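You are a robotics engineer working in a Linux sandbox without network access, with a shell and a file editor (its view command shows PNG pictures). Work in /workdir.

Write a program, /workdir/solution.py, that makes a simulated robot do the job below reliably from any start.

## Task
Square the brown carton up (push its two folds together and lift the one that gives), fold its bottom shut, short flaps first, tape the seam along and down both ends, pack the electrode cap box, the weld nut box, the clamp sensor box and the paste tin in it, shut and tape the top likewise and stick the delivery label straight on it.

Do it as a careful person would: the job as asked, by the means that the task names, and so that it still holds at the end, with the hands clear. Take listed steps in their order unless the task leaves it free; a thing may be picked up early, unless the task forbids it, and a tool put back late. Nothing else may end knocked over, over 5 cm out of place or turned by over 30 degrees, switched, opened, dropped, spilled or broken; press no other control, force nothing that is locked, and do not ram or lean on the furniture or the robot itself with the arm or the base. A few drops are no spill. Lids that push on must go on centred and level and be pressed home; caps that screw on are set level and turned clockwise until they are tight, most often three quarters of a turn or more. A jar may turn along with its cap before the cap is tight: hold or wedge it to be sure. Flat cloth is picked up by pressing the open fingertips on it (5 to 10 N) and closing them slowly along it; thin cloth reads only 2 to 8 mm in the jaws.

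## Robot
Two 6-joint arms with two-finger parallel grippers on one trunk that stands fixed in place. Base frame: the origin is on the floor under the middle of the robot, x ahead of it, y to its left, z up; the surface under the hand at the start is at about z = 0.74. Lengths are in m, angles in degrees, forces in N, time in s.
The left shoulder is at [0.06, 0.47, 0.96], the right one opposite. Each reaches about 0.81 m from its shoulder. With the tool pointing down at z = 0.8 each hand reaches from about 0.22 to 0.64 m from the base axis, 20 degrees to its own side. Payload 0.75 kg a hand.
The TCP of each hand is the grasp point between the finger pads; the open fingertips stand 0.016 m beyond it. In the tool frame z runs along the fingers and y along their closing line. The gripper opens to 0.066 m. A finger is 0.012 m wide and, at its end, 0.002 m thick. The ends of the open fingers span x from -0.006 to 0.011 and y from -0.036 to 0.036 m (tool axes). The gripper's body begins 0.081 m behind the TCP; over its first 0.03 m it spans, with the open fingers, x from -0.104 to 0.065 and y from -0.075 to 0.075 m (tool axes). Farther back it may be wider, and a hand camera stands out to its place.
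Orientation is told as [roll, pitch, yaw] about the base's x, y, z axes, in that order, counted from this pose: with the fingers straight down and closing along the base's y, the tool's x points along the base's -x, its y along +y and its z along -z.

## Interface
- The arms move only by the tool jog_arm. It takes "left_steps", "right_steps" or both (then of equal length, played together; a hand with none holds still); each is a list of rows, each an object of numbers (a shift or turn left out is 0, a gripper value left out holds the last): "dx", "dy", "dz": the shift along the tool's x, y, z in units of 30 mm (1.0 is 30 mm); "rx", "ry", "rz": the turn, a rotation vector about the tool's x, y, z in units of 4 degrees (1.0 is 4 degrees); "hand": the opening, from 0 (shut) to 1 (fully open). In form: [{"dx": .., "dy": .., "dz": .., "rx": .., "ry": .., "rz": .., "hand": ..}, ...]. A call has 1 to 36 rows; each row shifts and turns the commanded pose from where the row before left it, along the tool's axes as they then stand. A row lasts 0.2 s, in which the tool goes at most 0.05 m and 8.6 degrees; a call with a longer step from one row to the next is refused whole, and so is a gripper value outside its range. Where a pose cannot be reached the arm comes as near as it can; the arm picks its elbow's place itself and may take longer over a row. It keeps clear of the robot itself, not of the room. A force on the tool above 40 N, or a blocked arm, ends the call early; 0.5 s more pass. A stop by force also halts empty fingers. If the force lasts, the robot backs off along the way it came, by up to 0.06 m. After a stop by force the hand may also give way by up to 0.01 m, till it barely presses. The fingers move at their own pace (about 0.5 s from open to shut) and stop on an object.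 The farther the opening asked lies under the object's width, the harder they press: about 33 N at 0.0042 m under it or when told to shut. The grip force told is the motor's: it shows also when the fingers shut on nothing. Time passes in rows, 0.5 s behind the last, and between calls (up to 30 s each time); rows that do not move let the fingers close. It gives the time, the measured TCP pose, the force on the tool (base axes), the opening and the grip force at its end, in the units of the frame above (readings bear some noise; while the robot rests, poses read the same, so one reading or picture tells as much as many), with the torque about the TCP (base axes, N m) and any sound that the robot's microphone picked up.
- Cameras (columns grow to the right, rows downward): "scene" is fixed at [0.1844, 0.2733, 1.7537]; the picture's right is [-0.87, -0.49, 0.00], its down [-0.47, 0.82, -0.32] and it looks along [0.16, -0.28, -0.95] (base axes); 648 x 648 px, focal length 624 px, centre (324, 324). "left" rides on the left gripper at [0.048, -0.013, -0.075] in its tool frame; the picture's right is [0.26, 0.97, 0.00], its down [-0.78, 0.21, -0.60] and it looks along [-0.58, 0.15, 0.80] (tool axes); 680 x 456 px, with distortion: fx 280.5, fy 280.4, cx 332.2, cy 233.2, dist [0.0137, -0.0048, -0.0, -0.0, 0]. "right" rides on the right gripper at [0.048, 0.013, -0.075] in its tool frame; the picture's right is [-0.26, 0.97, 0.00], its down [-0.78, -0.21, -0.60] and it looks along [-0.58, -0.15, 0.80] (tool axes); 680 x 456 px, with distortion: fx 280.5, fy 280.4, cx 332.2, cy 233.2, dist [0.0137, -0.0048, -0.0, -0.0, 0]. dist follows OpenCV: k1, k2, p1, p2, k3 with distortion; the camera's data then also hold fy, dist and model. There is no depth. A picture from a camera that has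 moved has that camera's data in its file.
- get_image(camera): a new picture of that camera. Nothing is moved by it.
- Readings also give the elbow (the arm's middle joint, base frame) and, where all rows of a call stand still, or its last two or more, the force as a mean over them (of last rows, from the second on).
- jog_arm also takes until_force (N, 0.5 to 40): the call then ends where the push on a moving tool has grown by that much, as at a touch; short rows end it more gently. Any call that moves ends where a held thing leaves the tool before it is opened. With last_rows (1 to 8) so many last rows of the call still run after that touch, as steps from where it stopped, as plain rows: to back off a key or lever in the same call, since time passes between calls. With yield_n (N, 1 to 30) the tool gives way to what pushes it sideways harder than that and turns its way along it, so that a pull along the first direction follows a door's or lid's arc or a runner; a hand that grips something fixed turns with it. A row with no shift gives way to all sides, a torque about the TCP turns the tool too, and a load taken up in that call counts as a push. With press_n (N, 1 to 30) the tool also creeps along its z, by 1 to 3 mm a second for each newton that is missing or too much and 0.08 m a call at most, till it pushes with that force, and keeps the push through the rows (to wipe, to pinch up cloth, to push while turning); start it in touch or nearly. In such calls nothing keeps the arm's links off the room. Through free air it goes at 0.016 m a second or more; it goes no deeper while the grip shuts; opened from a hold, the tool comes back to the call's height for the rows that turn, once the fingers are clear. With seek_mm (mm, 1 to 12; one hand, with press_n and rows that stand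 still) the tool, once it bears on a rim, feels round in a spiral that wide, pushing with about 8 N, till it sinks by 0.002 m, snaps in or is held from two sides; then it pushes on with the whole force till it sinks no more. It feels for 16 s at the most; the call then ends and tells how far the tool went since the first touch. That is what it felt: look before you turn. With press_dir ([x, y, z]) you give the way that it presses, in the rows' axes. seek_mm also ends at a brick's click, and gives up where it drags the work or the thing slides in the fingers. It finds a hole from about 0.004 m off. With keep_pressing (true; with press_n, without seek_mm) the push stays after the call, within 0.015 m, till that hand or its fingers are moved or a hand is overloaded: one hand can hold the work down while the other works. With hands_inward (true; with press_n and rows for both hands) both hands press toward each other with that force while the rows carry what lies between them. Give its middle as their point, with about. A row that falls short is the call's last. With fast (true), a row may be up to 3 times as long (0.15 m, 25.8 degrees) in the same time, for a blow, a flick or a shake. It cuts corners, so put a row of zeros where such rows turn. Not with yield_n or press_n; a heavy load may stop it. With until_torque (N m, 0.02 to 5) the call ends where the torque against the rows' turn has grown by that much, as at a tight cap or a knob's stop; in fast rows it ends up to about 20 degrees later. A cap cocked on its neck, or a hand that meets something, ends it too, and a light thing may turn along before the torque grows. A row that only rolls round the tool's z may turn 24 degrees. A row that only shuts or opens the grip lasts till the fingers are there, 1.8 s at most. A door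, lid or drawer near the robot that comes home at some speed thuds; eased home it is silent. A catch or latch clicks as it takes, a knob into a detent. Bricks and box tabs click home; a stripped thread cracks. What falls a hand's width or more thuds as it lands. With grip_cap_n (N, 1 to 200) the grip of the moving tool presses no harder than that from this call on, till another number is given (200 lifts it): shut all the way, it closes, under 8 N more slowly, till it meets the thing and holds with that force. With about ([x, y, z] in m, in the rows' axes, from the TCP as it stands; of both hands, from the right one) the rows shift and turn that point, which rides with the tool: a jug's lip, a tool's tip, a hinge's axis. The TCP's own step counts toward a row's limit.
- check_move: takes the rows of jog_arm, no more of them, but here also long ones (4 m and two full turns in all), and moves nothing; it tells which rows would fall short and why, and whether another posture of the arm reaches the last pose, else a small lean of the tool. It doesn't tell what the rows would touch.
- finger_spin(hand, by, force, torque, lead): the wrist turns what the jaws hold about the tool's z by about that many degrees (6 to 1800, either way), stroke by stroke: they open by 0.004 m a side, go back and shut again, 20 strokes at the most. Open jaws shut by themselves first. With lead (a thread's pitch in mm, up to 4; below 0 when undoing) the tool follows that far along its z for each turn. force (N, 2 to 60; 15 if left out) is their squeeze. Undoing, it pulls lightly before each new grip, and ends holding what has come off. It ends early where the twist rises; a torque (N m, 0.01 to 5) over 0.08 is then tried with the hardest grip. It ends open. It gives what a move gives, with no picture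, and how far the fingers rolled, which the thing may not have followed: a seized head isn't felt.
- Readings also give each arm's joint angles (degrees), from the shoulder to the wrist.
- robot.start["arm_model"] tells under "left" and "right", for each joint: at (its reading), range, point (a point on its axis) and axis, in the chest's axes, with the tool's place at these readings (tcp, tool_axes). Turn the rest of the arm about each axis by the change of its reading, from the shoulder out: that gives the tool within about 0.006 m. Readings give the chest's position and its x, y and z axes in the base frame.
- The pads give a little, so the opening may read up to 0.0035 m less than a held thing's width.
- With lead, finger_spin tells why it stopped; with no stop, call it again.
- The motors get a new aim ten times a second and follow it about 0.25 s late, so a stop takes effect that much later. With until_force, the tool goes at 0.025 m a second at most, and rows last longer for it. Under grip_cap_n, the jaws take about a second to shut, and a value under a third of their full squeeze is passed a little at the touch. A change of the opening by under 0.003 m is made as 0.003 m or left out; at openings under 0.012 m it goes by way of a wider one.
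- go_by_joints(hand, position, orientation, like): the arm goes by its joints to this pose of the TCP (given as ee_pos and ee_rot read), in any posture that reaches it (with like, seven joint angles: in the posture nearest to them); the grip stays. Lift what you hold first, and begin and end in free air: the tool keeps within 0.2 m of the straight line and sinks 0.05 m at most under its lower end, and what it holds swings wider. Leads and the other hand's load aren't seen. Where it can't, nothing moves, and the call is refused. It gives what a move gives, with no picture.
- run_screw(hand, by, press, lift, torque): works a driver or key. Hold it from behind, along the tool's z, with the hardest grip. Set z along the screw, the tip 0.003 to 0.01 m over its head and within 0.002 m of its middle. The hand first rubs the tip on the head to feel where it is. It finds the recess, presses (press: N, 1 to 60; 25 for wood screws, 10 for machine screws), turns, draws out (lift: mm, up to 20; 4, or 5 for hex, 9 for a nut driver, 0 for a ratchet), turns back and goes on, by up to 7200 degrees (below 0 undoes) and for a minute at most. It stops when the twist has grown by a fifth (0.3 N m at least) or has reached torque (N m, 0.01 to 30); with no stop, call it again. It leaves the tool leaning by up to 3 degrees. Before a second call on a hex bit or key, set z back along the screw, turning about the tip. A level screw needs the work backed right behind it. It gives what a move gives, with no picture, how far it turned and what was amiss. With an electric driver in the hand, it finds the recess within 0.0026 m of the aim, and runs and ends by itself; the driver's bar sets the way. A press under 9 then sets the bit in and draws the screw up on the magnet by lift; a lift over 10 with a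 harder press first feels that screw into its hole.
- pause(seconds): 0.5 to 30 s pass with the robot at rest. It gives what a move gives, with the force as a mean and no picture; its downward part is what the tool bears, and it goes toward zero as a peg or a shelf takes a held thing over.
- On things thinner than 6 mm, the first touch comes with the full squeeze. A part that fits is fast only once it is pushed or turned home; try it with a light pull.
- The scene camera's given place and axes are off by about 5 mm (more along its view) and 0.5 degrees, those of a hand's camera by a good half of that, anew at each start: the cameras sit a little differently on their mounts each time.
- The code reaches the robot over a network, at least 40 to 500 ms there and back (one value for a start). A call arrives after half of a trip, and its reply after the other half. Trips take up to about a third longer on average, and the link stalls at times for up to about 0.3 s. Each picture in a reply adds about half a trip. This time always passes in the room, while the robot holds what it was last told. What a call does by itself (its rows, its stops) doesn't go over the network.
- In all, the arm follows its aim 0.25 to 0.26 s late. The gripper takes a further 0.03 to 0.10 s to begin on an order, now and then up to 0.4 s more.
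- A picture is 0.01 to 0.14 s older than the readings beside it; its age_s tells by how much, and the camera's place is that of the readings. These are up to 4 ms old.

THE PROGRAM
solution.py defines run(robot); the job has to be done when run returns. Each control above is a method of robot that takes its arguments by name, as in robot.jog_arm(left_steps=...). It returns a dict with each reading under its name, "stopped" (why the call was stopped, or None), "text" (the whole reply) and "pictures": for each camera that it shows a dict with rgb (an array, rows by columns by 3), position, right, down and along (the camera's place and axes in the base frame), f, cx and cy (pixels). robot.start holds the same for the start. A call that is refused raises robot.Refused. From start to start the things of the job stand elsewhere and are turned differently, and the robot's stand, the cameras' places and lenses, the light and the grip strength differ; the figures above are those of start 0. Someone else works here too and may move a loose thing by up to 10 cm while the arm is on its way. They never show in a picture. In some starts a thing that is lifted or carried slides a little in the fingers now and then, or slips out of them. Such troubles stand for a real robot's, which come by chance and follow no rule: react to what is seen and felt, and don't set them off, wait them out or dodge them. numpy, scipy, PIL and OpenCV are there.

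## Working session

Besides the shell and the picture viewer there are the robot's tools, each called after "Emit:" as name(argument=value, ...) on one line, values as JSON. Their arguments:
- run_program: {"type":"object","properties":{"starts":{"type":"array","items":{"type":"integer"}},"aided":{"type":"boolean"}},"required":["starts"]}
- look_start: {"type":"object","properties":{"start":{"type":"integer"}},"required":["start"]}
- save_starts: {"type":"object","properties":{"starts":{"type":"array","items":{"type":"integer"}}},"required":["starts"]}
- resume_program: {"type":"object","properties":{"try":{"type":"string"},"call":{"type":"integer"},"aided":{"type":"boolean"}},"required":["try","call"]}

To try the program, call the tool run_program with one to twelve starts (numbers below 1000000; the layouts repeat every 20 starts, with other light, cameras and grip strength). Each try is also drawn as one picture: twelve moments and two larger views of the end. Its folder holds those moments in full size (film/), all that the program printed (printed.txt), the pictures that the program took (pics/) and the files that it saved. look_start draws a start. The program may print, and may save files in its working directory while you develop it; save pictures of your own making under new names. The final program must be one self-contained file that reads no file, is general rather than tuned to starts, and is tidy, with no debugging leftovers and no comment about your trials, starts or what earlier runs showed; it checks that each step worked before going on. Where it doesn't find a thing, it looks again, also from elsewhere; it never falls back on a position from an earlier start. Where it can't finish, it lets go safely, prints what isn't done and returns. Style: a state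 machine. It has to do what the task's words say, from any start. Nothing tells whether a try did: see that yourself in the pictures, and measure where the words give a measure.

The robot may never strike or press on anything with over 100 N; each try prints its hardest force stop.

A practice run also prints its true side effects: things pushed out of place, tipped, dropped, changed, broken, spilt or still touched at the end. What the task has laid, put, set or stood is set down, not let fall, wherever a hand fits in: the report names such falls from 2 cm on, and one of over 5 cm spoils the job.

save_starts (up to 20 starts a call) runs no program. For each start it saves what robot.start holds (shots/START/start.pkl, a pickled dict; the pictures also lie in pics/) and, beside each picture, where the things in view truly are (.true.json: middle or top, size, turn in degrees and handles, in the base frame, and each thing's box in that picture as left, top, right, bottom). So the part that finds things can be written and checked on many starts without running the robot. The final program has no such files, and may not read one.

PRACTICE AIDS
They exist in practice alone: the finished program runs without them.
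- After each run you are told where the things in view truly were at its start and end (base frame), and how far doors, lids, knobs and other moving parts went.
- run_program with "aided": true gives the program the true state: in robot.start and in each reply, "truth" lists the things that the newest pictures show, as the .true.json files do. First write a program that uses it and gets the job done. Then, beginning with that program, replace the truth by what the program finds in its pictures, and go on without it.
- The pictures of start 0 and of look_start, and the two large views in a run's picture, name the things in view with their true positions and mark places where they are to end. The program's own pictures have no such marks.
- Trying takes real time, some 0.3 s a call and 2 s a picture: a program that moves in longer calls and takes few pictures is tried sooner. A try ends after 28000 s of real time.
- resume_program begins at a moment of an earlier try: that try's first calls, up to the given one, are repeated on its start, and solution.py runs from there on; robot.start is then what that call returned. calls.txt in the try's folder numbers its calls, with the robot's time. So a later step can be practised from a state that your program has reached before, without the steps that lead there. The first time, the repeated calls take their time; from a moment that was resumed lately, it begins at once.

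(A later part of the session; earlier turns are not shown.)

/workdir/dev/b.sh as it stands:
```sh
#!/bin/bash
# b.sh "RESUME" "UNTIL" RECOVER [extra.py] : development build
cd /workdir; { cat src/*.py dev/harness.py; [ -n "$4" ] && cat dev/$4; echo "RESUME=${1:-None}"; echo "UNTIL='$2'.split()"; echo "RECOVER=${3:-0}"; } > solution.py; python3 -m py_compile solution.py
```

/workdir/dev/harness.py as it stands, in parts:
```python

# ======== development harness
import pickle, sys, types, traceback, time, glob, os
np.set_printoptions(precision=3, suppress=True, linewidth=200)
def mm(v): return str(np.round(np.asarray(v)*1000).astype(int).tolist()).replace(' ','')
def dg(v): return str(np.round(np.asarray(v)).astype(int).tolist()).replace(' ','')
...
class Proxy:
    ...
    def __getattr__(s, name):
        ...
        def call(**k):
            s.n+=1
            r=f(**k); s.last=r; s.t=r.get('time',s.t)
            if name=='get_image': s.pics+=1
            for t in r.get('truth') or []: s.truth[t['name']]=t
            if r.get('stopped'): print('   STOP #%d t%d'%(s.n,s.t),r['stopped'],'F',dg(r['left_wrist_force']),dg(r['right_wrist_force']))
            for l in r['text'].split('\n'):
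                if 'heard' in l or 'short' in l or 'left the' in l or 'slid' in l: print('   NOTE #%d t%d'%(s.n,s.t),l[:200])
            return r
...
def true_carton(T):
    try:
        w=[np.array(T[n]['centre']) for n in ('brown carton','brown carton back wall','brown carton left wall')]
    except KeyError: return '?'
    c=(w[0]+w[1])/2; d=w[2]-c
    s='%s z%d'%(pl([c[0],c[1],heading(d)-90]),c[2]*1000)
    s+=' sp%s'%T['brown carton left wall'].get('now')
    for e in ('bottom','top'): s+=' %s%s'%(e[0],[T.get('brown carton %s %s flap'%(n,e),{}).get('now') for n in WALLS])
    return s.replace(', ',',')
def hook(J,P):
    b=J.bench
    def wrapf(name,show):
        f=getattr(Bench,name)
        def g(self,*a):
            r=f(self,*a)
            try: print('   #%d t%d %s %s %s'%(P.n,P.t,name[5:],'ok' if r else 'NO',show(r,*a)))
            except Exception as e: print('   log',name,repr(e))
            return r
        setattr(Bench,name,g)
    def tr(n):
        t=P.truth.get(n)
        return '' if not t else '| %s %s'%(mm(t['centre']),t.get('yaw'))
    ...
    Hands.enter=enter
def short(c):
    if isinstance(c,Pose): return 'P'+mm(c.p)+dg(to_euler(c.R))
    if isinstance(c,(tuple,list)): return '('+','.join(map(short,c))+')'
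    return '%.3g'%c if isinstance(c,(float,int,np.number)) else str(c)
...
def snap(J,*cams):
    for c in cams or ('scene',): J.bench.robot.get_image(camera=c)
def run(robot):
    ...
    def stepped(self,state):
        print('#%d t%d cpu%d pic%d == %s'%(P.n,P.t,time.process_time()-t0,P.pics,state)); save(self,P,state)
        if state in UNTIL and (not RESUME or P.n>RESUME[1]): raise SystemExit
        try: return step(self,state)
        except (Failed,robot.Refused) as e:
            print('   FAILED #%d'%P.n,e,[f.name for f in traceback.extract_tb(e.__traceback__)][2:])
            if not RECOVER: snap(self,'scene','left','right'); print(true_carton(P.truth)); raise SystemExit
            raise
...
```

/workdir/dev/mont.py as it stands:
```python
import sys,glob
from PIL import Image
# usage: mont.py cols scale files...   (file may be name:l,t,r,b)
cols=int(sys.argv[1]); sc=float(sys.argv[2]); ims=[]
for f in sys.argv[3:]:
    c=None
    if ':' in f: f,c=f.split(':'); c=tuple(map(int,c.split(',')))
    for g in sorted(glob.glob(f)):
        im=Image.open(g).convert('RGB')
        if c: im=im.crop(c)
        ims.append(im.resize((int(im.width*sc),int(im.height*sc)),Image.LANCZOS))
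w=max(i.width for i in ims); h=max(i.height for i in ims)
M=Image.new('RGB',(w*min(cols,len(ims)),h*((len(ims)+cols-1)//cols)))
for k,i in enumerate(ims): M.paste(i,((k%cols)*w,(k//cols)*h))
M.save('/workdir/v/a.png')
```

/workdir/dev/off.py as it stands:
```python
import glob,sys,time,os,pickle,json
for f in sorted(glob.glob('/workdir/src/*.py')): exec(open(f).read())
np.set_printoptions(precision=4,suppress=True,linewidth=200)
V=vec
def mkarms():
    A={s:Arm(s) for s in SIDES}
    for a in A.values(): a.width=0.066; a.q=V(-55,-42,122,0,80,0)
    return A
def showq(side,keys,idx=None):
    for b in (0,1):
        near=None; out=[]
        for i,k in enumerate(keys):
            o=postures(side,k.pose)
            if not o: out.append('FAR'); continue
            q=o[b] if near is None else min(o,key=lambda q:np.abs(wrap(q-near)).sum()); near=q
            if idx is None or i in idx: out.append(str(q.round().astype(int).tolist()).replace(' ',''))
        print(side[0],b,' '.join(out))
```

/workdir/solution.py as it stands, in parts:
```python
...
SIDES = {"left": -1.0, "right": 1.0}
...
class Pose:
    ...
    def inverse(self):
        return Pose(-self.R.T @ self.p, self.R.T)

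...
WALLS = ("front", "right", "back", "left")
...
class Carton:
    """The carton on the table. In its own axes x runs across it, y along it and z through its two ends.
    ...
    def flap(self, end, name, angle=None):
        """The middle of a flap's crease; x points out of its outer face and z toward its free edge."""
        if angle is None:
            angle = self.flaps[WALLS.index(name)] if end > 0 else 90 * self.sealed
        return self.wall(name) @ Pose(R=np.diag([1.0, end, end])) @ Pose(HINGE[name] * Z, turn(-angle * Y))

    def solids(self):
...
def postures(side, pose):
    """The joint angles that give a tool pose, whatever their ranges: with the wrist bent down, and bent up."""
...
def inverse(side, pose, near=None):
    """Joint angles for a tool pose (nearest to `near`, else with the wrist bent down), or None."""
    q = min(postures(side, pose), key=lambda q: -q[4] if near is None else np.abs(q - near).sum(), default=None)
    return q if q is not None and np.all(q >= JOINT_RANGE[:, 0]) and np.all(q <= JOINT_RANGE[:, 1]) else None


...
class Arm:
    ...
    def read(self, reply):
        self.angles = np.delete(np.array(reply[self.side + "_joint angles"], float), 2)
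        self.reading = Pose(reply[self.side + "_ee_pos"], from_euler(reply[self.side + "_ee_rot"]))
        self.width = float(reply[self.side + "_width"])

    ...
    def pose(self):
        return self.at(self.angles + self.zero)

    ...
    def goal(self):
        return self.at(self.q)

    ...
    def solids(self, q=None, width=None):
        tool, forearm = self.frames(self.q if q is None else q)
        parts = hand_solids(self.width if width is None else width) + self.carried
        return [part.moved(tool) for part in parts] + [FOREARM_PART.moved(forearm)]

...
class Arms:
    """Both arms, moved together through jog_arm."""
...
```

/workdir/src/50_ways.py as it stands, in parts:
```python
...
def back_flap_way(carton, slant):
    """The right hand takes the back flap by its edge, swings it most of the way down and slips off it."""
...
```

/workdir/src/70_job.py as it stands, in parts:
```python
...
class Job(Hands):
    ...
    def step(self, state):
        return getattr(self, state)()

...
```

```bash
cd /workdir; dev/b.sh None "" 0
```

```text
(no output)
```

Emit:
run_program(starts=[7], aided=true)

```text
start 7: the program ran to its end; ended at 406 s after 164 calls; force stops 1, the hardest at 40 N; side effects: spares back bottom is still touched; picture: runs/061_start7/film.png
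truly, at the start (base frame, m): brown carton middle [0.335, -0.165, 0.742], turned -90.0 degrees; electrode cap box middle [0.25, 0.025, 0.754], turned -2.0 degrees; brown carton inside top [0.29, -0.165, 0.828], turned -90.0 degrees; weld nut box middle [0.396, 0.162, 0.759], turned -178.0 degrees; clamp sensor box middle [0.402, 0.024, 0.757], turned 55.0 degrees; paste tin middle [0.276, 0.214, 0.758], turned 58.0 degrees; delivery label middle [0.5, 0.075, 0.815], turned -90.0 degrees; brown carton back top flap middle [0.429, -0.335, 0.752], turned to 0.0 degrees (shut 90.0, open 0.0); brown carton back wall middle [0.335, -0.335, 0.752], turned to 178.0 degrees (shut 90.0, open 0.0); leaflet middle [0.669, -0.27, 0.873], turned -90.0 degrees; brown carton front top flap middle [0.429, -0.165, 0.742], turned to 0.0 degrees (shut 90.0, open 0.0); brown carton left top flap middle [0.425, -0.13, 0.749], turned to 0.0 degrees (shut 90.0, open 0.0); brown carton left wall middle [0.335, -0.13, 0.749], turned to 2.0 degrees (shut 90.0, open 0.0); brown carton back bottom flap middle [0.241, -0.335, 0.752], turned to 0.0 degrees (shut 90.0, open 0.0); red tape gun middle [0.374, -0.566, 0.769], turned 10.0 degrees; brown carton front bottom flap middle [0.241, -0.165, 0.742], turned to 0.0 degrees (shut 90.0, open 0.0)
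truly, at the end (base frame, m): brown carton middle [0.284, -0.19, 0.875], turned -84.0 degrees; electrode cap box middle [0.407, 0.243, 0.754], turned 0.0 degrees; brown carton inside top [0.37, -0.181, 0.921], turned -84.0 degrees; weld nut box middle [0.396, 0.162, 0.759], turned -178.0 degrees; clamp sensor box middle [0.285, 0.321, 0.757], turned 0.0 degrees; paste tin middle [0.276, 0.214, 0.758], turned 58.0 degrees; delivery label middle [0.5, 0.075, 0.815], turned -90.0 degrees; brown carton right bottom flap middle [0.378, -0.26, 0.928], turned to 83.6 degrees (shut 90.0, open 0.0); brown carton back bottom flap middle [0.438, -0.174, 0.968], turned to 24.1 degrees (shut 90.0, open 0.0); brown carton right wall middle [0.383, -0.302, 0.876], turned to 90.0 degrees (shut 90.0, open 0.0); brown carton back wall middle [0.457, -0.172, 0.878], turned to 90.0 degrees (shut 90.0, open 0.0); brown carton front bottom flap middle [0.299, -0.189, 0.966], turned to 22.6 degrees (shut 90.0, open 0.0); brown carton left bottom flap middle [0.362, -0.103, 0.928], turned to 83.8 degrees (shut 90.0, open 0.0); brown carton left wall middle [0.358, -0.06, 0.876], turned to 89.9 degrees (shut 90.0, open 0.0); brown carton right top flap middle [0.384, -0.302, 0.786], turned to 0.1 degrees (shut 90.0, open 0.0); brown carton back top flap middle [0.459, -0.172, 0.784], turned to -1.0 degrees (shut 90.0, open 0.0)
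truly, parts that move: brown carton back top flap turns from 90 (shut) to 0 (open) degrees: 0 at the start, -1 to 0.5 on the way, -1 at the end; brown carton back wall turns from 90 (shut) to 0 (open) degrees: 178 at the start, 66.8 to 178 on the way, 90 at the end; brown carton front top flap turns from 90 (shut) to 0 (open) degrees: 0 at the start, 0 to 5.5 on the way, 0.8 at the end; brown carton left top flap turns from 90 (shut) to 0 (open) degrees: 0 at the start, 0 to 0 on the way, -0 at the end; brown carton left wall turns from 90 (shut) to 0 (open) degrees: 2 at the start, 2 to 113.2 on the way, 89.9 at the end; brown carton back bottom flap turns from 90 (shut) to 0 (open) degrees: 0 at the start, 0 to 24.1 on the way, 24.1 at the end; brown carton front bottom flap turns from 90 (shut) to 0 (open) degrees: 0 at the start, 0 to 48.9 on the way, 22.6 at the end; brown carton left bottom flap turns from 90 (shut) to 0 (open) degrees: 0 at the start, 0 to 95.3 on the way, 83.8 at the end
he carton has sprung back
#93 t240 cpu18 pic37 == clear
#93 t240 cpu18 pic37 == square
   #93 enter l 0.9 (P[340,-240,740][180,0,178],-15,-0.01) r 1.0 (P[340,-240,740][180,0,178],0,-0.01)
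   #98 t249 carton ok (335,-271,-2.0) sp77 [14,3,1,1] | (340,-274,-2.1) z827 sp80.2 b[1.0,0.0,0.1,-0.0] t[0.1,0.0,0.0,-0.0]
   #102 t255 carton ok (339,-209,-2.3) sp74 [13,2,1,1] | (343,-243,-1.9) z828 sp97.9 b[1.0,0.0,0.1,-0.0] t[0.1,0.0,0.0,-0.0]
#107 t275 cpu19 pic43 == stand
   #112 t283 carton ok (332,-292,-5.2) sp78 [14,2,0,1] | (336,-304,-4.9) z828 sp86.0 b[1.0,0.0,0.1,-0.0] t[0.1,0.1,0.1,-0.0]
square: the carton has sprung back
#112 t283 cpu20 pic46 == clear
#112 t283 cpu20 pic46 == square
   #112 enter l 0.8 (P[340,-240,740][180,0,175],-15,-0.03) r 1.0 (P[340,-240,740][180,0,175],0,-0.01)
   #117 t292 carton ok (332,-292,-5.2) sp78 [14,2,0,1] | (336,-304,-4.9) z828 sp86.0 b[1.0,0.0,0.1,-0.0] t[0.1,0.1,0.1,-0.0]
   #121 t299 carton ok (336,-255,-5.6) sp101 [17,0,-1,1] | (343,-254,-5.7) z827 sp102.1 b[1.0,0.0,0.1,-0.0] t[0.1,0.1,0.1,-0.0]
#126 t318 cpu20 pic52 == stand
   #131 t326 carton ok (335,-272,-6.3) sp86 [17,2,1,2] | (342,-272,-5.9) z828 sp87.0 b[0.9,0.0,0.1,-0.0] t[0.1,0.1,0.1,-0.0]
   #131 enter l 1.0 70 r 0.9 90
   #136 t337 carton ok (335,-272,-5.9) sp87 [17,1,0,2] | (342,-272,-5.9) z828 sp87.0 b[0.9,0.0,0.1,-0.0] t[0.1,0.1,0.1,-0.0]
#138 t354 cpu22 pic58 == fold_short
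   #143 t361 carton ok (370,-177,12.4) sp90 [-1,11,4,2] | (373,-178,12.4) z876 sp89.5 b[0.9,0.0,0.1,-0.0] t[0.1,0.1,0.2,-0.0]
   #143 enter l 0.8 62 r 1.0 62
   #148 t371 carton ok (369,-179,12.3) sp90 [0,1,3,1] | (373,-178,12.4) z876 sp89.5 b[0.9,0.0,0.1,-0.0] t[0.9,0.1,0.2,-0.0]
   #155 t390 carton ok (380,-176,11.1) sp89 [29,86,4,87] | (382,-176,10.9) z876 sp87.7 b[29.8,81.3,0.1,88.4] t[0.8,0.1,0.2,-0.0]
#155 t390 cpu23 pic67 == fold_long
   #155 enter r 1.0 20
   #158 t396 carton ok (380,-178,10.4) sp89 [33,84,4,88] | (382,-176,10.9) z876 sp87.7 b[29.8,81.3,0.1,88.4] t[0.8,0.1,0.2,-0.0]
   STOP #161 t404 stopped in row 17 (right hand): the force on the tool passed its limit at 40 N (the readings are from after the stop); the commanded pose is now the measured one F [0,-1,0] [0,-1,3]
   FAILED #161 stopped in row 17 (right hand): the force on the tool passed its limit at 40 N (the readings are from after the stop); the commanded pose is now the measured one ['fold_long', 'follow', 'play', 'jog']
(370,-181,5.7) z876 sp89.9 b[22.2,83.5,23.7,83.6] t[0.8,0.1,-1.0,-0.0]
end #164 t404 cpu23
```

```bash
cd /workdir; head -52 runs/061_start7/printed.txt | cut -c1-190
```

```text
#0 t0 cpu0 pic0 == survey
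   #34 t91 flat_carton ok (328,-253,0.1) sp2 [0,0,0,0] | (335,-250,0.0) z747 sp2.0 b[0.0,None,0.0,0.0] t[0.0,None,0.0,0.0]
   #34 t91 gun ok (283,-600,10.7) [[0.285, -0.599, 0.769]]
   #34 t91 label ok (494,74,0.1) | [500,75,815] -90.0
   #34 t91 item ok elect (246,24,-1.9) | [250,25,754] -2.0
   #34 t91 item ok weld  (391,161,3.6) | [396,162,759] -178.0
   #34 t91 item ok clamp (397,23,55.2) | [402,24,757] 55.0
   #34 t91 item ok paste (271,212,0.0) | [276,214,758] 58.0
#34 t91 cpu14 pic15 == clear
   #34 enter l 1.0 P[0,0,10][0,0,0]
   #37 t111 item ok elect (244,26,-1.9) | [250,25,754] -2.0
   #40 enter l 0.9 P[400,240,754][180,0,180]
#44 t129 cpu14 pic17 == clear
   #44 enter l 0.7 P[0,0,7][0,0,0]
   #47 t132 item ok clamp (396,23,55.3) | [402,24,757] 55.0
   #50 enter l 1.0 P[280,320,757][180,0,180]
#54 t150 cpu15 pic19 == clear
#54 t150 cpu15 pic19 == square
   #54 enter l 1.0 (P[340,-198,740][180,0,-180],0,-0.03) r 1.0 (P[340,-198,740][180,0,-180],0,-0.01)
   #59 t157 flat_carton ok (328,-252,-0.2) sp2 [0,0,0,0] | (335,-250,0.0) z747 sp2.0 b[0.0,-0.0,0.0,0.0] t[0.0,None,0.0,0.0]
   #64 t170 carton ok (343,-197,-0.2) sp91 [1,2,1,2] | (349,-195,0.0) z829 sp90.1 b[0.0,-0.0,0.0,0.0] t[0.0,None,0.0,0.0]
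#69 t189 cpu15 pic25 == stand
   #74 t197 carton ok (344,-225,-0.5) sp64 [3,4,1,2] | (350,-224,-0.5) z821 sp65.5 b[0.1,-0.0,0.0,0.0] t[0.0,-0.0,0.0,0.0]
square: the carton has sprung back
#74 t197 cpu16 pic28 == clear
#74 t197 cpu16 pic28 == square
   #74 enter l 0.9 (P[344,-218,740][180,0,180],0,-0.03) r 1.0 (P[344,-218,740][180,0,180],0,-0.01)
   #79 t206 carton ok (343,-224,-0.2) sp66 [5,2,1,1] | (350,-224,-0.5) z821 sp65.5 b[0.1,-0.0,0.0,0.0] t[0.1,-0.0,0.0,0.0]
   #83 t213 carton ok (345,-188,0.1) sp72 [7,1,0,2] | (348,-216,0.2) z828 sp92.8 b[0.1,-0.0,0.0,0.0] t[0.1,-0.0,0.0,0.0]
#88 t233 cpu17 pic34 == stand
   #93 t240 carton ok (334,-275,-2.3) sp79 [11,3,2,1] | (340,-274,-2.1) z827 sp80.2 b[1.0,0.0,0.1,-0.0] t[0.1,0.0,0.0,-0.0]
square: the carton has sprung back
#93 t240 cpu18 pic37 == clear
#93 t240 cpu18 pic37 == square
   #93 enter l 0.9 (P[340,-240,740][180,0,178],-15,-0.01) r 1.0 (P[340,-240,740][180,0,178],0,-0.01)
   #98 t249 carton ok (335,-271,-2.0) sp77 [14,3,1,1] | (340,-274,-2.1) z827 sp80.2 b[1.0,0.0,0.1,-0.0] t[0.1,0.0,0.0,-0.0]
   #102 t255 carton ok (339,-209,-2.3) sp74 [13,2,1,1] | (343,-243,-1.9) z828 sp97.9 b[1.0,0.0,0.1,-0.0] t[0.1,0.0,0.0,-0.0]
#107 t275 cpu19 pic43 == stand
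   #112 t283 carton ok (332,-292,-5.2) sp78 [14,2,0,1] | (336,-304,-4.9) z828 sp86.0 b[1.0,0.0,0.1,-0.0] t[0.1,0.1,0.1,-0.0]
square: the carton has sprung back
#112 t283 cpu20 pic46 == clear
#112 t283 cpu20 pic46 == square
   #112 enter l 0.8 (P[340,-240,740][180,0,175],-15,-0.03) r 1.0 (P[340,-240,740][180,0,175],0,-0.01)
   #117 t292 carton ok (332,-292,-5.2) sp78 [14,2,0,1] | (336,-304,-4.9) z828 sp86.0 b[1.0,0.0,0.1,-0.0] t[0.1,0.1,0.1,-0.0]
   #121 t299 carton ok (336,-255,-5.6) sp101 [17,0,-1,1] | (343,-254,-5.7) z827 sp102.1 b[1.0,0.0,0.1,-0.0] t[0.1,0.1,0.1,-0.0]
#126 t318 cpu20 pic52 == stand
   #131 t326 carton ok (335,-272,-6.3) sp86 [17,2,1,2] | (342,-272,-5.9) z828 sp87.0 b[0.9,0.0,0.1,-0.0] t[0.1,0.1,0.1,-0.0]
   #131 enter l 1.0 70 r 0.9 90
   #136 t337 carton ok (335,-272,-5.9) sp87 [17,1,0,2] | (342,-272,-5.9) z828 sp87.0 b[0.9,0.0,0.1,-0.0] t[0.1,0.1,0.1,-0.0]
#138 t354 cpu22 pic58 == fold_short
   #143 t361 carton ok (370,-177,12.4) sp90 [-1,11,4,2] | (373,-178,12.4) z876 sp89.5 b[0.9,0.0,0.1,-0.0] t[0.1,0.1,0.2,-0.0]
   #143 enter l 0.8 62 r 1.0 62
```

```bash
cd /workdir; grep -ln "135" dev/*.py; grep -n -A28 "def overfold\|def crease" dev/hooks.py dev/lib.py dev/core.py | head -70; sed -n 55,70p runs/061_start7/calls.txt
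```

```text
dev/e21.py
dev/e8.py
55 153.7 s jog_arm
56 157.4 s jog_arm
57 157.8 s get_image
58 158.2 s get_image
59 158.7 s get_image
60 167.0 s jog_arm
61 170.9 s jog_arm
62 171.2 s get_image
63 171.7 s get_image
64 172.1 s get_image
65 174.8 s jog_arm
66 176.2 s jog_arm
67 179.2 s jog_arm
68 187.2 s jog_arm
69 189.7 s jog_arm
70 192.9 s jog_arm
```

```bash
cd /workdir; cat dev/e21.py; cat dev/e8.py | tail -32
```

```text
def run(robot):
    d=DA(robot,7,43)
    d.pics(); B=frame(d); g=TG(d,B); g.cal()
    W=tcarton(d).solids()+tthings()[:5]
    H=lambda z: tool_at(B(0.066,0.09,0.053+z),B.R@turn(-33*Z)@lean('left',66,-85))
    d.travel('left',H(0.025),W,0,0.015); d.move(left=H(0.003),step=0.006,pushes={'left':-15*Z}); d.st('hold','l')
    def rl(): return '%s c%.3f'%((B.inverse()(d.right.pose(d.right.point))*1000).round(),d.right.clearance(d.right.q,Crowd(d.left.solids()),0.02))
    g.go([(0.124,0.065,0)],(1,-7),step=0.01); d.st('edge','r')
    g.go([(0.135,0.06,30),(0.143,0.052,60)],(0,-2)); d.st('corner %s'%rl(),'r')
    g.go([(0.143,0.036,60)],(0,-2),step=0.005); d.st('gap %s'%rl(),'r')
    g.go([(0.136,0.036,60)],(-3,-2),step=0.003); d.st('in %s'%rl(),'r')
    for z in (0.025,0.01,-0.005):
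        g.go([(0.136,z,60)],(-3,-2),step=0.005); d.st('down %s'%rl(),'r')
    g.cal(0)
    for psi in (50,44,38,32,26):
        n=max(0,-(0.012+0.012*cosd(psi-90)+0.026*sind(psi-90)))
        g.go([(0.136+n,-0.005,psi)],(-3,-2),swing=3); d.st('%d %s'%(psi,rl()),'r')
    g.cal(0); d.pics('b','s')
def run(robot):
    d=D3(robot,7,12)
    d.pic('scene'); d.st('start')
    d.go(left=(d.cmd['left'][0]+V(0,-0.06,0),None),right=(d.cmd['right'][0]+V(0,-0.058,0),None),v=0.008); d.st('shift')
    T=d.truth; x=0.328; yB=T['brown carton']['centre'][1]-0.12
    p,R=d.cmd['right']; C=np.array(T['back wall']['pivot']); C[0]=p[0]; off=R.T@(C+V(0,-0.002,0.002)-p); print(off,C,yB)
    def R_(a,lean,dz):
        c=V(x,yB-0.17*np.cos(np.radians(a)),0.7435+0.17*np.sin(np.radians(a)))
        return pt(c+V(0,-0.002,0.002-dz/1000),rpy(-lean,0,0),off)
    d.go(right=R_(93,30,0),w=5); d.st('lean')
    d.go(right=R_(96,30,4),n=2); d.st('press')
    d.go(left=(d.cmd['left'][0]+V(0,0.03,0.003),None),v=0.01); d.st('left off')
    d.go(left=[(d.cmd['left'][0]+V(0,0.01,0.05),None),(V(0.3,0.1,0.9),rpy(-30,0,0))],v=0.02); d.st('left away')
    for a in (105,115,125,135,145):
        d.go(right=R_(a,30,4),v=0.008); d.st(a)
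    d.pics('a','sl')
    for a in (135,120,105,90):
        d.go(right=R_(a,30,0),v=0.008); d.st(a)
    d.go(right=(d.cmd['right'][0]+V(0,-0.03,0.03),None),v=0.008); d.st('free')
    d.go(right=(d.cmd['right'][0]+V(0,-0.1,0.03),None)); d.pics('b','sl'); d.st('free')
```

```bash
cd /workdir; ls runs/061_start7/pics | tail -8; python3 dev/mont.py 3 0.75 "runs/061_start7/pics/*_scene.png" 2>/dev/null; P=runs/061_start7/pics; L=$(ls $P/*.png | tail -3); python3 dev/mont.py 3 0.8 $L
```

```text
183_right.json
183_right.png
187_scene.json
187_scene.png
188_left.json
188_left.png
189_right.json
189_right.png
```

View /workdir/v/a.png

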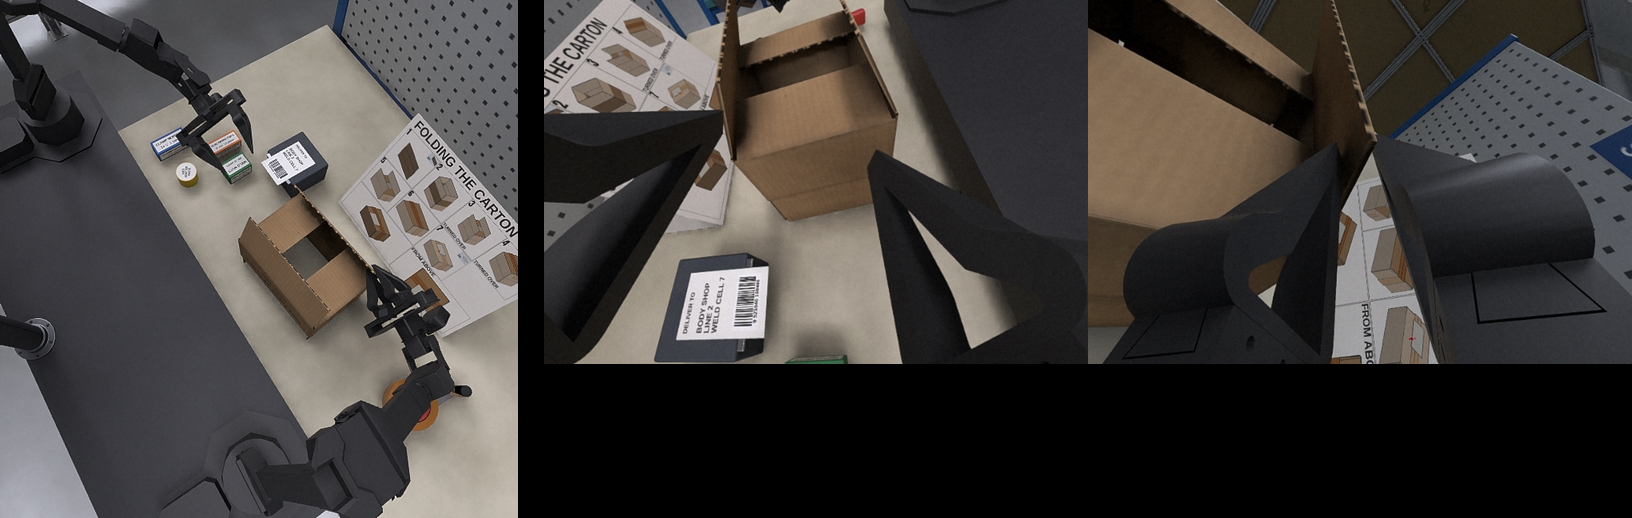

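```bash
cd /workdir; grep -ln "back" dev/e1[0-9].py dev/e2*.py; cat dev/e16.py; cat dev/e17.py | head -40
```

```text
dev/e12.py
dev/e13.py
dev/e16.py
dev/e18.py
def run(robot):
    d=DA(robot,7,38)
    d.pics(); C=tcarton(d); B=C.pose; print(B.p)
    W=lambda: tcarton(d).solids()+tthings()
    def fl(n,a,r=0.065,off=0.004):
        if n=='left': return tool_at(C.flap(1,'front',a)(off,-0.075,r),B.R@turn(np.interp(a,[40,90],[25,0])*Z)@lean(n,np.interp(a,[40,90],[50,42])))
        return tool_at(C.flap(1,'back',a)(off,0,r),B.R@turn(np.interp(a,[0,90],[30,20])*Z)@lean(n,np.interp(a,[0,90],[58,50])))
    def arc(n,a0,a1,f):
        A=np.linspace(a0,a1,int(abs(a1-a0)/6)+2)[1:]
        d.move(**{n:[fl(n,a) for a in A]},pushes={n:-C.flap(1,'front' if n=='left' else 'back',a1).R[:,0]*f})
    print(fl('left',90)(FINGERTIP))
    d.travel('left',fl('left',35,off=0.02),W(),0); arc('left',35,70,3); d.st(70); arc('left',70,90,14); d.st(90)
    d.travel('right',fl('right',0,off=0.03),W(),0); d.move(right=fl('right',0,off=0.01),step=0.01); d.st('pre')
    for a0,a1 in ((0,20),(20,40),(40,65),(65,90)): arc('right',a0,a1,5+3*(a1==90)); d.st(a1)
    d.pics('a','sr')
    R=B.R@lean('left',42); p=fl('left',90)(FINGERTIP)
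    d.move(left=[tool_at(p,turn(-6*sind(k*180/6)*B.R[:,1])@R,V(0,-0.044*k/12,0.016)) for k in range(1,7)],openings={'left':[0,0.044]},pushes={'left':-8*Z}); d.st('open')
    d.move(left=d.left.goal,rows=2,pushes={'left':-18*Z}); d.st('press')
    d.move(right=fl('right',90,off=0.04),pushes={'right':0*Z}); d.st('handed'); d.pics('b','slr')
    G=level((0.285,-0.599,0.769),10)@Pose((0.043,0,-0.011),DOWN)
    d.travel('right',G+Z*0.07,W(),0.046); d.move(right=G,step=0.012); d.grip('right',0); print(d.right.width)
    d.right.carried=[p.moved(GRIP.inverse()) for p in GUN_PARTS]; d.right.load=(0.4,(-0.07,0.01,0))
    d.move(right=G+Z*0.12,step=0.015); d.st('lifted')
    d.travel('right',gunat(B(0,-0.155,0.01),B.R[:,1],0)@GRIP,tcarton(d).solids()+tthings()[:5]+tthings()[6:]); d.st('there'); d.pics('c','slr'); print(d.T.get('red tape gun'))
def run(robot):
    d=DA(robot,7,38)
    d.pics(); C=tcarton(d); B=C.pose; print(B.p)
    W=lambda: tcarton(d).solids()+tthings()
    def fl(n,a,r=0.065,off=0.004):
        if n=='left': return tool_at(C.flap(1,'front',a)(off,-0.075,r),B.R@turn(np.interp(a,[40,90],[25,0])*Z)@lean(n,np.interp(a,[40,90],[50,42])))
    arm=d.left; end=inverse('left',fl('left',35,off=0.02))
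    stops=find_route(arm,end,Crowd(W()+FURNITURE+d.right.solids()),0.066,0.025); print(np.array(stops).round())
    path=[q for a,b in zip(stops,stops[1:]) for q in joint_steps('left',a,b,0.04,7.5)]
    for i in range(0,len(path),2):
        d.play({'left':path[i:i+2]},{'left':0}); d.st('%d %s'%(i,arm.pose(FINGERTIP).round(3)),'l')
    for a in (41,47,53,59):
        d.move(left=fl('left',a)); d.st(a,'l')
    d.pics('a','sl')
```

```bash
cd /workdir; cat dev/e18.py; for r in runs/04[3-9]* runs/050*; do if grep -q "back_\|'back'" $r/solution.py && diff -q <(tail -n $(wc -l < dev/e18.py) $r/solution.py) dev/e18.py >/dev/null; then echo $r; cut -c1-170 $r/printed.txt; fi; done
```

```text
def run(robot):
    d=DA(robot,7,38)
    d.pics(); C=tcarton(d); B=C.pose; print(B.p)
    W=lambda: tcarton(d).solids()+tthings()
    def bk(a,out=0,be=20):
        F=C.flap(1,'back',a); z=cosd(be)*B.R[:,1]-sind(be)*F.R[:,2]
        return Pose(F(0,-0.115,0.066)-out*z,axes_zy(z,F.R[:,0]))
    d.travel('right',bk(0,0.05),W(),0.04); d.move(right=bk(0),step=0.012); d.st('pre'); d.grip('right',0); d.st('grip %.4f'%d.right.width)
    for a0,a1 in ((0,25),(25,50),(50,75)):
        d.move(right=[bk(a) for a in np.linspace(a0,a1,5)[1:]],pushes={'right':-4*Z}); d.st(a1)
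    R=B.R@lean('left',42); yy=0.085
    def fl(a,r,off=0.004): return tool_at(C.flap(1,'front',a)(off,-yy,r),R,V(0,-0.034,0.016))
    d.travel('left',fl(35,0.068,0.025),W(),0.066); d.st('pre')
    d.move(left=[fl(a,np.interp(a,[35,75],[0.068,0.056])) for a in np.linspace(35,75,8)],step=0.01,pushes={'left':V(2,0,-8)}); d.st('75')
    d.pics('a','sl')
    d.grip('right',0.012); d.move(right=bk(75,0.05),step=0.012); d.st('rel')
    d.move(left=tool_at(B(0,yy,0.055),R),step=0.004,pushes={'left':V(0,0,-18)}); d.st('shut'); d.pics('b','slr')
    G=level((0.285,-0.599,0.769),10)@Pose((0.043,0,-0.011),DOWN)
    d.travel('right',G+Z*0.07,W(),0.046); d.move(right=G,step=0.012); d.grip('right',0); print(d.right.width)
    d.right.carried=[p.moved(GRIP.inverse()) for p in GUN_PARTS]; d.right.load=(0.4,(-0.07,0.01,0))
    d.move(right=G+Z*0.12,step=0.015); d.st('lifted'); d.pics()
    d.travel('right',gunat(B(0,-0.155,0.01),B.R[:,1],0)@GRIP,tcarton(d).solids()+tthings()[:5]+tthings()[6:]); d.st('there'); d.pics('c','slr'); print(d.T.get('red tape gun'))
```

```bash
cd /workdir; grep -l "def bk(a,out" runs/*/solution.py; for r in $(grep -l "def bk(a,out" runs/*/solution.py); do cut -c1-170 $(dirname $r)/printed.txt | head -24; done; python3 - <<'E'
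exec(open('/workdir/dev/off.py').read())
C=Carton((0.38,-0.178,10.4),flaps=(33,84,4,88))
for k in back_flap_way(C,20): print(C.pose.inverse()(k.pose.p), k.pose.R[:,2].round(2), inverse('right',k.pose).round() if inverse('right',k.pose) is not None else postures('right',k.pose))
print(C.flap(1,'back').R)
E
```

```text
runs/041_start7/solution.py
[ 0.318  -0.1965  0.876 ]
pre t132 L e[-1,0,-2] r[0,0,0] F[6,-8,-3] R e[-1,1,0] r[0,0,0] F[3,-1,5] box[318,-196,876] -88.0 90 Fb:39 Lb:89 Lw:88 Rb:84
grip 0.0025 t134 L e[-1,0,-1] r[0,0,0] F[6,-8,-4] R e[0,1,0] r[0,0,0] F[-1,-1,5] box[319,-196,876] -88.0 90 Fb:39 Lb:89 Lw:88 Rb:84
25 t135 L e[-2,0,-2] r[0,0,0] F[4,-9,-3] R e[2,1,2] r[0,2,-1] F[9,-1,6] box[321,-197,877] -89.0 90 Kb:22 Fb:32 Lb:86 Lw:89 Rb:84
50 t137 L e[-2,0,-2] r[0,0,0] F[5,-7,-2] R e[0,1,1] r[0,0,0] F[3,0,10] box[321,-198,876] -88.0 90 Kb:49 Fb:32 Lb:87 Lw:89 Rb:88
75 t139 L e[-1,1,-1] r[0,0,0] F[4,-6,-3] R e[0,1,0] r[0,0,0] F[4,1,8] box[321,-198,876] -88.0 90 Kb:74 Fb:32 Lb:89 Lw:89 Rb:89
pre t142 L e[-1,0,0] r[0,0,0] F[-6,13,-4] R e[0,1,-1] r[0,0,0] F[2,0,8] box[321,-198,876] -88.0 90 Kb:75 Fb:32 Lb:89 Lw:89 Rb:89
75 t145 L e[2,2,2] r[0,0,0] F[-2,2,15] R e[0,0,-2] r[0,-1,0] F[4,-1,4] box[322,-198,876] -88.0 90 Kb:76 Fb:75 Lb:89 Lw:89 Rb:89
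rel t149 L e[3,2,0] r[0,0,0] F[-1,1,12] R e[-2,2,-4] r[0,1,0] F[0,1,-6] box[323,-198,876] -88.0 90 Kb:79 Fb:78 Lb:89 Lw:89 Rb:89
shut t151 L e[4,5,3] r[0,0,0] F[0,7,26] R e[-3,2,-4] r[0,1,0] F[0,2,-6] box[324,-198,876] -88.0 90 Kb:90 Fb:90 Lb:90 Lw:89 Rb:90
0.0196
lifted t162 L e[4,5,3] r[0,0,0] F[-1,6,25] R e[-5,2,-6] r[0,1,1] F[0,0,-13] box[324,-198,876] -88.0 90 Kb:90 Fb:90 Lb:90 Lw:89 Rb:90
there t168 L e[4,5,3] r[0,0,0] F[-1,5,26] R e[-1,0,-9] r[0,1,0] F[4,8,-1] box[324,-198,876] -88.0 90 Kb:90 Fb:90 Lb:90 Lw:89 Rb:90
{'name': 'red tape gun', 'centre': [0.316, -0.403, 1.019], 'size': [0.307, 0.125, 0.058], 'yaw': -176.0, 'tilt': 79, 'foot_top_z': [0.863, 1.176], 'handles': [[0.333, -0.
[ 0.0812 -0.162   0.1334] [-0.15  0.93 -0.34] [-5. 26. 88. 66. 94. 58.]
[ 0.0824 -0.115   0.1163] [-0.15  0.93 -0.34] [ 1. 26. 92. 69. 87. 57.]
[ 0.069 -0.115  0.114] [-0.08  0.94 -0.33] [ 0. 22. 99. 71. 84. 42.]
[ 0.0564 -0.115   0.109 ] [-0.01  0.95 -0.3 ] [ -0.  19. 107.  75.  81.  26.]
[ 0.045  -0.115   0.1014] [ 0.04  0.96 -0.26] [ -1.  18. 113.  79.  79.   9.]
[ 0.0355 -0.115   0.0917] [ 0.09  0.97 -0.21] [ -1.  18. 118.  84.  78.  -8.]
[ 0.0281 -0.115   0.0803] [ 0.13  0.98 -0.15] [ -2.  19. 122.  89.  80. -26.]
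[ 0.0232 -0.115   0.0676] [ 0.16  0.98 -0.09] [ -2.  22. 125.  93.  82. -43.]
[ 0.0067 -0.162   0.072 ] [ 0.16  0.98 -0.09] [-11.  21. 125.  86.  87. -42.]
[[ 0.9812 -0.1805 -0.0686]
 [ 0.1801  0.9836 -0.0126]
 [ 0.0698  0.      0.9976]]
```

```bash
cd /workdir; python3 - <<'E'
p='dev/harness.py'; s=open(p).read()
s=s.replace('''        def g(self,*a):
            r=f(self,*a)
''','''        def g(self,*a):
            if name in ('find_carton','find_grip','find_gun') and len(a[0])<5:
                vs=[copy.copy(v) for v in a[0]]
                for v in vs: v.maps={}; v.rgb=cv2.imencode('.png',v.rgb)[1]
                pickle.dump((vs,self.carton,self.doubts,dict(P.truth),{n:(self.arms[n].pose,self.arms[n].solids()) for n in SIDES},self.gun),open('%s_%d.pkl'%(name[5:],P.n),'wb'))
            r=f(self,*a)
''')
s=s.replace('''def short(c):''','''def trace(J,P,every=1,cams=('scene',)):
    fo=Arms.follow
    def follow(self,**tr):
        n=len(next(iter(tr.values())))
        for i in range(0,n,every):
            fo(self,**{s:k[i:i+every] for s,k in tr.items()}); snap(J,*cams)
            print('     #%d k%d'%(P.n,min(i+every,n)-1),*['%s%s e%s F%s w%.1f'%(s[0],mm(self[s].pose.p),mm(self[s].pose.p-self[s].goal.p),dg(P.last[s+'_wrist_force']),self[s].width*1000) for s in tr],true_carton(P.truth))
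    Arms.follow=follow
    return lambda: setattr(Arms,'follow',fo)
def short(c):''')
s=s.replace('''        try: return step(self,state)
''','''        undo=trace(self,P,*TRACE[state]) if state in TRACE else lambda:0
        try:
            r=step(self,state); undo(); return r
''')
s=s.replace("# ======== development harness","# ======== development harness\nTRACE={}")
s=s.replace('''    for e in ('bottom','top'): s+=' %s%s'%(e[0],[T.get('brown carton %s %s flap'%(n,e),{}).get('now') for n in WALLS])
''','''    for e in ('bottom','top'):
        a=[T.get('brown carton %s %s flap'%(n,e),{}).get('now') or 0 for n in WALLS]
        if max(np.abs(a))>2: s+=' %s%s'%(e[0],dg(a))
''')
open(p,'w').write(s)
E
cat > dev/b.sh <<'E'
#!/bin/bash
# b.sh "RESUME" "UNTIL" RECOVER ["python line"] [extra.py] : development build
cd /workdir; { cat src/*.py dev/harness.py; [ -n "$5" ] && cat dev/$5; echo "RESUME=${1:-None}"; echo "UNTIL='$2'.split()"; echo "RECOVER=${3:-0}"; echo "$4"; } > solution.py; python3 -m py_compile solution.py
E
dev/b.sh "('061_start7',155)" "fetch_gun" 0 "TRACE={'fold_long':(1,('scene','right'))}"
```

```text
(no output)
```

Emit:
resume_program(try="061_start7", call=155, aided=true)

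```text
start 7: the program ran to its end; ended at 399 s after 6 calls; force stops 0; side effects: none; picture: runs/062_start7/film.png
truly, at the start (base frame, m): brown carton middle [0.335, -0.165, 0.742], turned -90.0 degrees; electrode cap box middle [0.25, 0.025, 0.754], turned -2.0 degrees; brown carton inside top [0.29, -0.165, 0.828], turned -90.0 degrees; weld nut box middle [0.396, 0.162, 0.759], turned -178.0 degrees; clamp sensor box middle [0.402, 0.024, 0.757], turned 55.0 degrees; paste tin middle [0.276, 0.214, 0.758], turned 58.0 degrees; delivery label middle [0.5, 0.075, 0.815], turned -90.0 degrees; brown carton back top flap middle [0.429, -0.335, 0.752], turned to 0.0 degrees (shut 90.0, open 0.0); brown carton back wall middle [0.335, -0.335, 0.752], turned to 178.0 degrees (shut 90.0, open 0.0); leaflet middle [0.669, -0.27, 0.873], turned -90.0 degrees; brown carton front top flap middle [0.429, -0.165, 0.742], turned to 0.0 degrees (shut 90.0, open 0.0); brown carton left top flap middle [0.425, -0.13, 0.749], turned to 0.0 degrees (shut 90.0, open 0.0); brown carton left wall middle [0.335, -0.13, 0.749], turned to 2.0 degrees (shut 90.0, open 0.0); brown carton back bottom flap middle [0.241, -0.335, 0.752], turned to 0.0 degrees (shut 90.0, open 0.0); red tape gun middle [0.374, -0.566, 0.769], turned 10.0 degrees; brown carton front bottom flap middle [0.241, -0.165, 0.742], turned to 0.0 degrees (shut 90.0, open 0.0)
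truly, at the end (base frame, m): brown carton middle [0.296, -0.19, 0.876], turned -79.0 degrees; electrode cap box middle [0.407, 0.243, 0.754], turned 0.0 degrees; brown carton inside top [0.382, -0.173, 0.921], turned -79.0 degrees; weld nut box middle [0.396, 0.162, 0.759], turned -178.0 degrees; clamp sensor box middle [0.285, 0.321, 0.757], turned 0.0 degrees; paste tin middle [0.276, 0.214, 0.758], turned 58.0 degrees; delivery label middle [0.5, 0.075, 0.815], turned -90.0 degrees; brown carton right bottom flap middle [0.399, -0.254, 0.93], turned to 81.3 degrees (shut 90.0, open 0.0); brown carton right wall middle [0.405, -0.296, 0.876], turned to 87.7 degrees (shut 90.0, open 0.0); brown carton back bottom flap middle [0.468, -0.163, 0.97], turned to 0.1 degrees (shut 90.0, open 0.0); brown carton left bottom flap middle [0.366, -0.099, 0.924], turned to 88.4 degrees (shut 90.0, open 0.0); brown carton left wall middle [0.359, -0.057, 0.876], turned to 87.7 degrees (shut 90.0, open 0.0); brown carton back wall middle [0.468, -0.163, 0.876], turned to 92.3 degrees (shut 90.0, open 0.0); brown carton front bottom flap middle [0.317, -0.186, 0.965], turned to 29.8 degrees (shut 90.0, open 0.0); brown carton right top flap middle [0.405, -0.296, 0.787], turned to 0.1 degrees (shut 90.0, open 0.0); brown carton left top flap middle [0.359, -0.057, 0.787], turned to -0.0 degrees (shut 90.0, open 0.0)
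truly, parts that move: brown carton back top flap turns from 90 (shut) to 0 (open) degrees: 0 at the start, -3.7 to 0.5 on the way, 0.5 at the end; brown carton back wall turns from 90 (shut) to 0 (open) degrees: 178 at the start, 66.8 to 178 on the way, 92.3 at the end; brown carton front top flap turns from 90 (shut) to 0 (open) degrees: 0 at the start, 0 to 5.5 on the way, 0.8 at the end; brown carton left top flap turns from 90 (shut) to 0 (open) degrees: 0 at the start, 0 to 0 on the way, -0 at the end; brown carton left wall turns from 90 (shut) to 0 (open) degrees: 2 at the start, 2 to 113.2 on the way, 87.7 at the end; brown carton back bottom flap turns from 90 (shut) to 0 (open) degrees: 0 at the start, 0 to 0.1 on the way, 0.1 at the end; brown carton front bottom flap turns from 90 (shut) to 0 (open) degrees: 0 at the start, 0 to 48.9 on the way, 29.8 at the end; brown carton left bottom flap turns from 90 (shut) to 0 (open) degrees: 0 at the start, 0 to 95.3 on the way, 88.4 at the end
#155 t0 cpu0 pic0 == fold_long
   #155 enter r 1.0 20
   #158 t395 carton ok (379,-178,10.6) sp89 [33,84,3,87] | (382,-176,10.9) z876 sp87.7 b[30,81,0,88]
Traceback (most recent call last):
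  File "solution.py", line 1925, in run
    try: J.run(state)
         ~~~~~^^^^^^^
  File "solution.py", line 1815, in run
    state = self.step(state)
  File "solution.py", line 1919, in stepped
    r=step(self,state); undo(); return r
  File "solution.py", line 1811, in step
    return getattr(self, state)()
           ~~~~~~~~~~~~~~~~~~~~^^
  File "solution.py", line 1624, in fold_long
    arms.follow(right=back.keys[:2])
    ~~~~~~~~~~~^^^^^^^^^^^^^^^^^^^^^
  File "solution.py", line 1888, in follow
    print('     #%d k%d'%(P.n,min(i+every,n)-1),*['%s%s e%s F%s w%.1f'%(s[0],mm(self[s].pose.p),mm(self[s].pose.p-self[s].goal.p),dg(P.last[s+'_wrist_force']),self[s].width*1000) for s in tr],true_carton(P.truth))
                                                                                                                                     ~~~~~~^^^^^^^^^^^^^^^^^^
KeyError: 'right_wrist_force'
end #161 t397 cpu0
```

```bash
cd /workdir; sed -i "s/r=f(\*\*k); s.last=r; /r=f(**k); s.last=r if 'left_wrist_force' in r else s.last; /" dev/harness.py; dev/b.sh "('061_start7',155)" "fetch_gun" 0 "TRACE={'fold_long':(1,('scene','right'))}"
```

```text
(no output)
```

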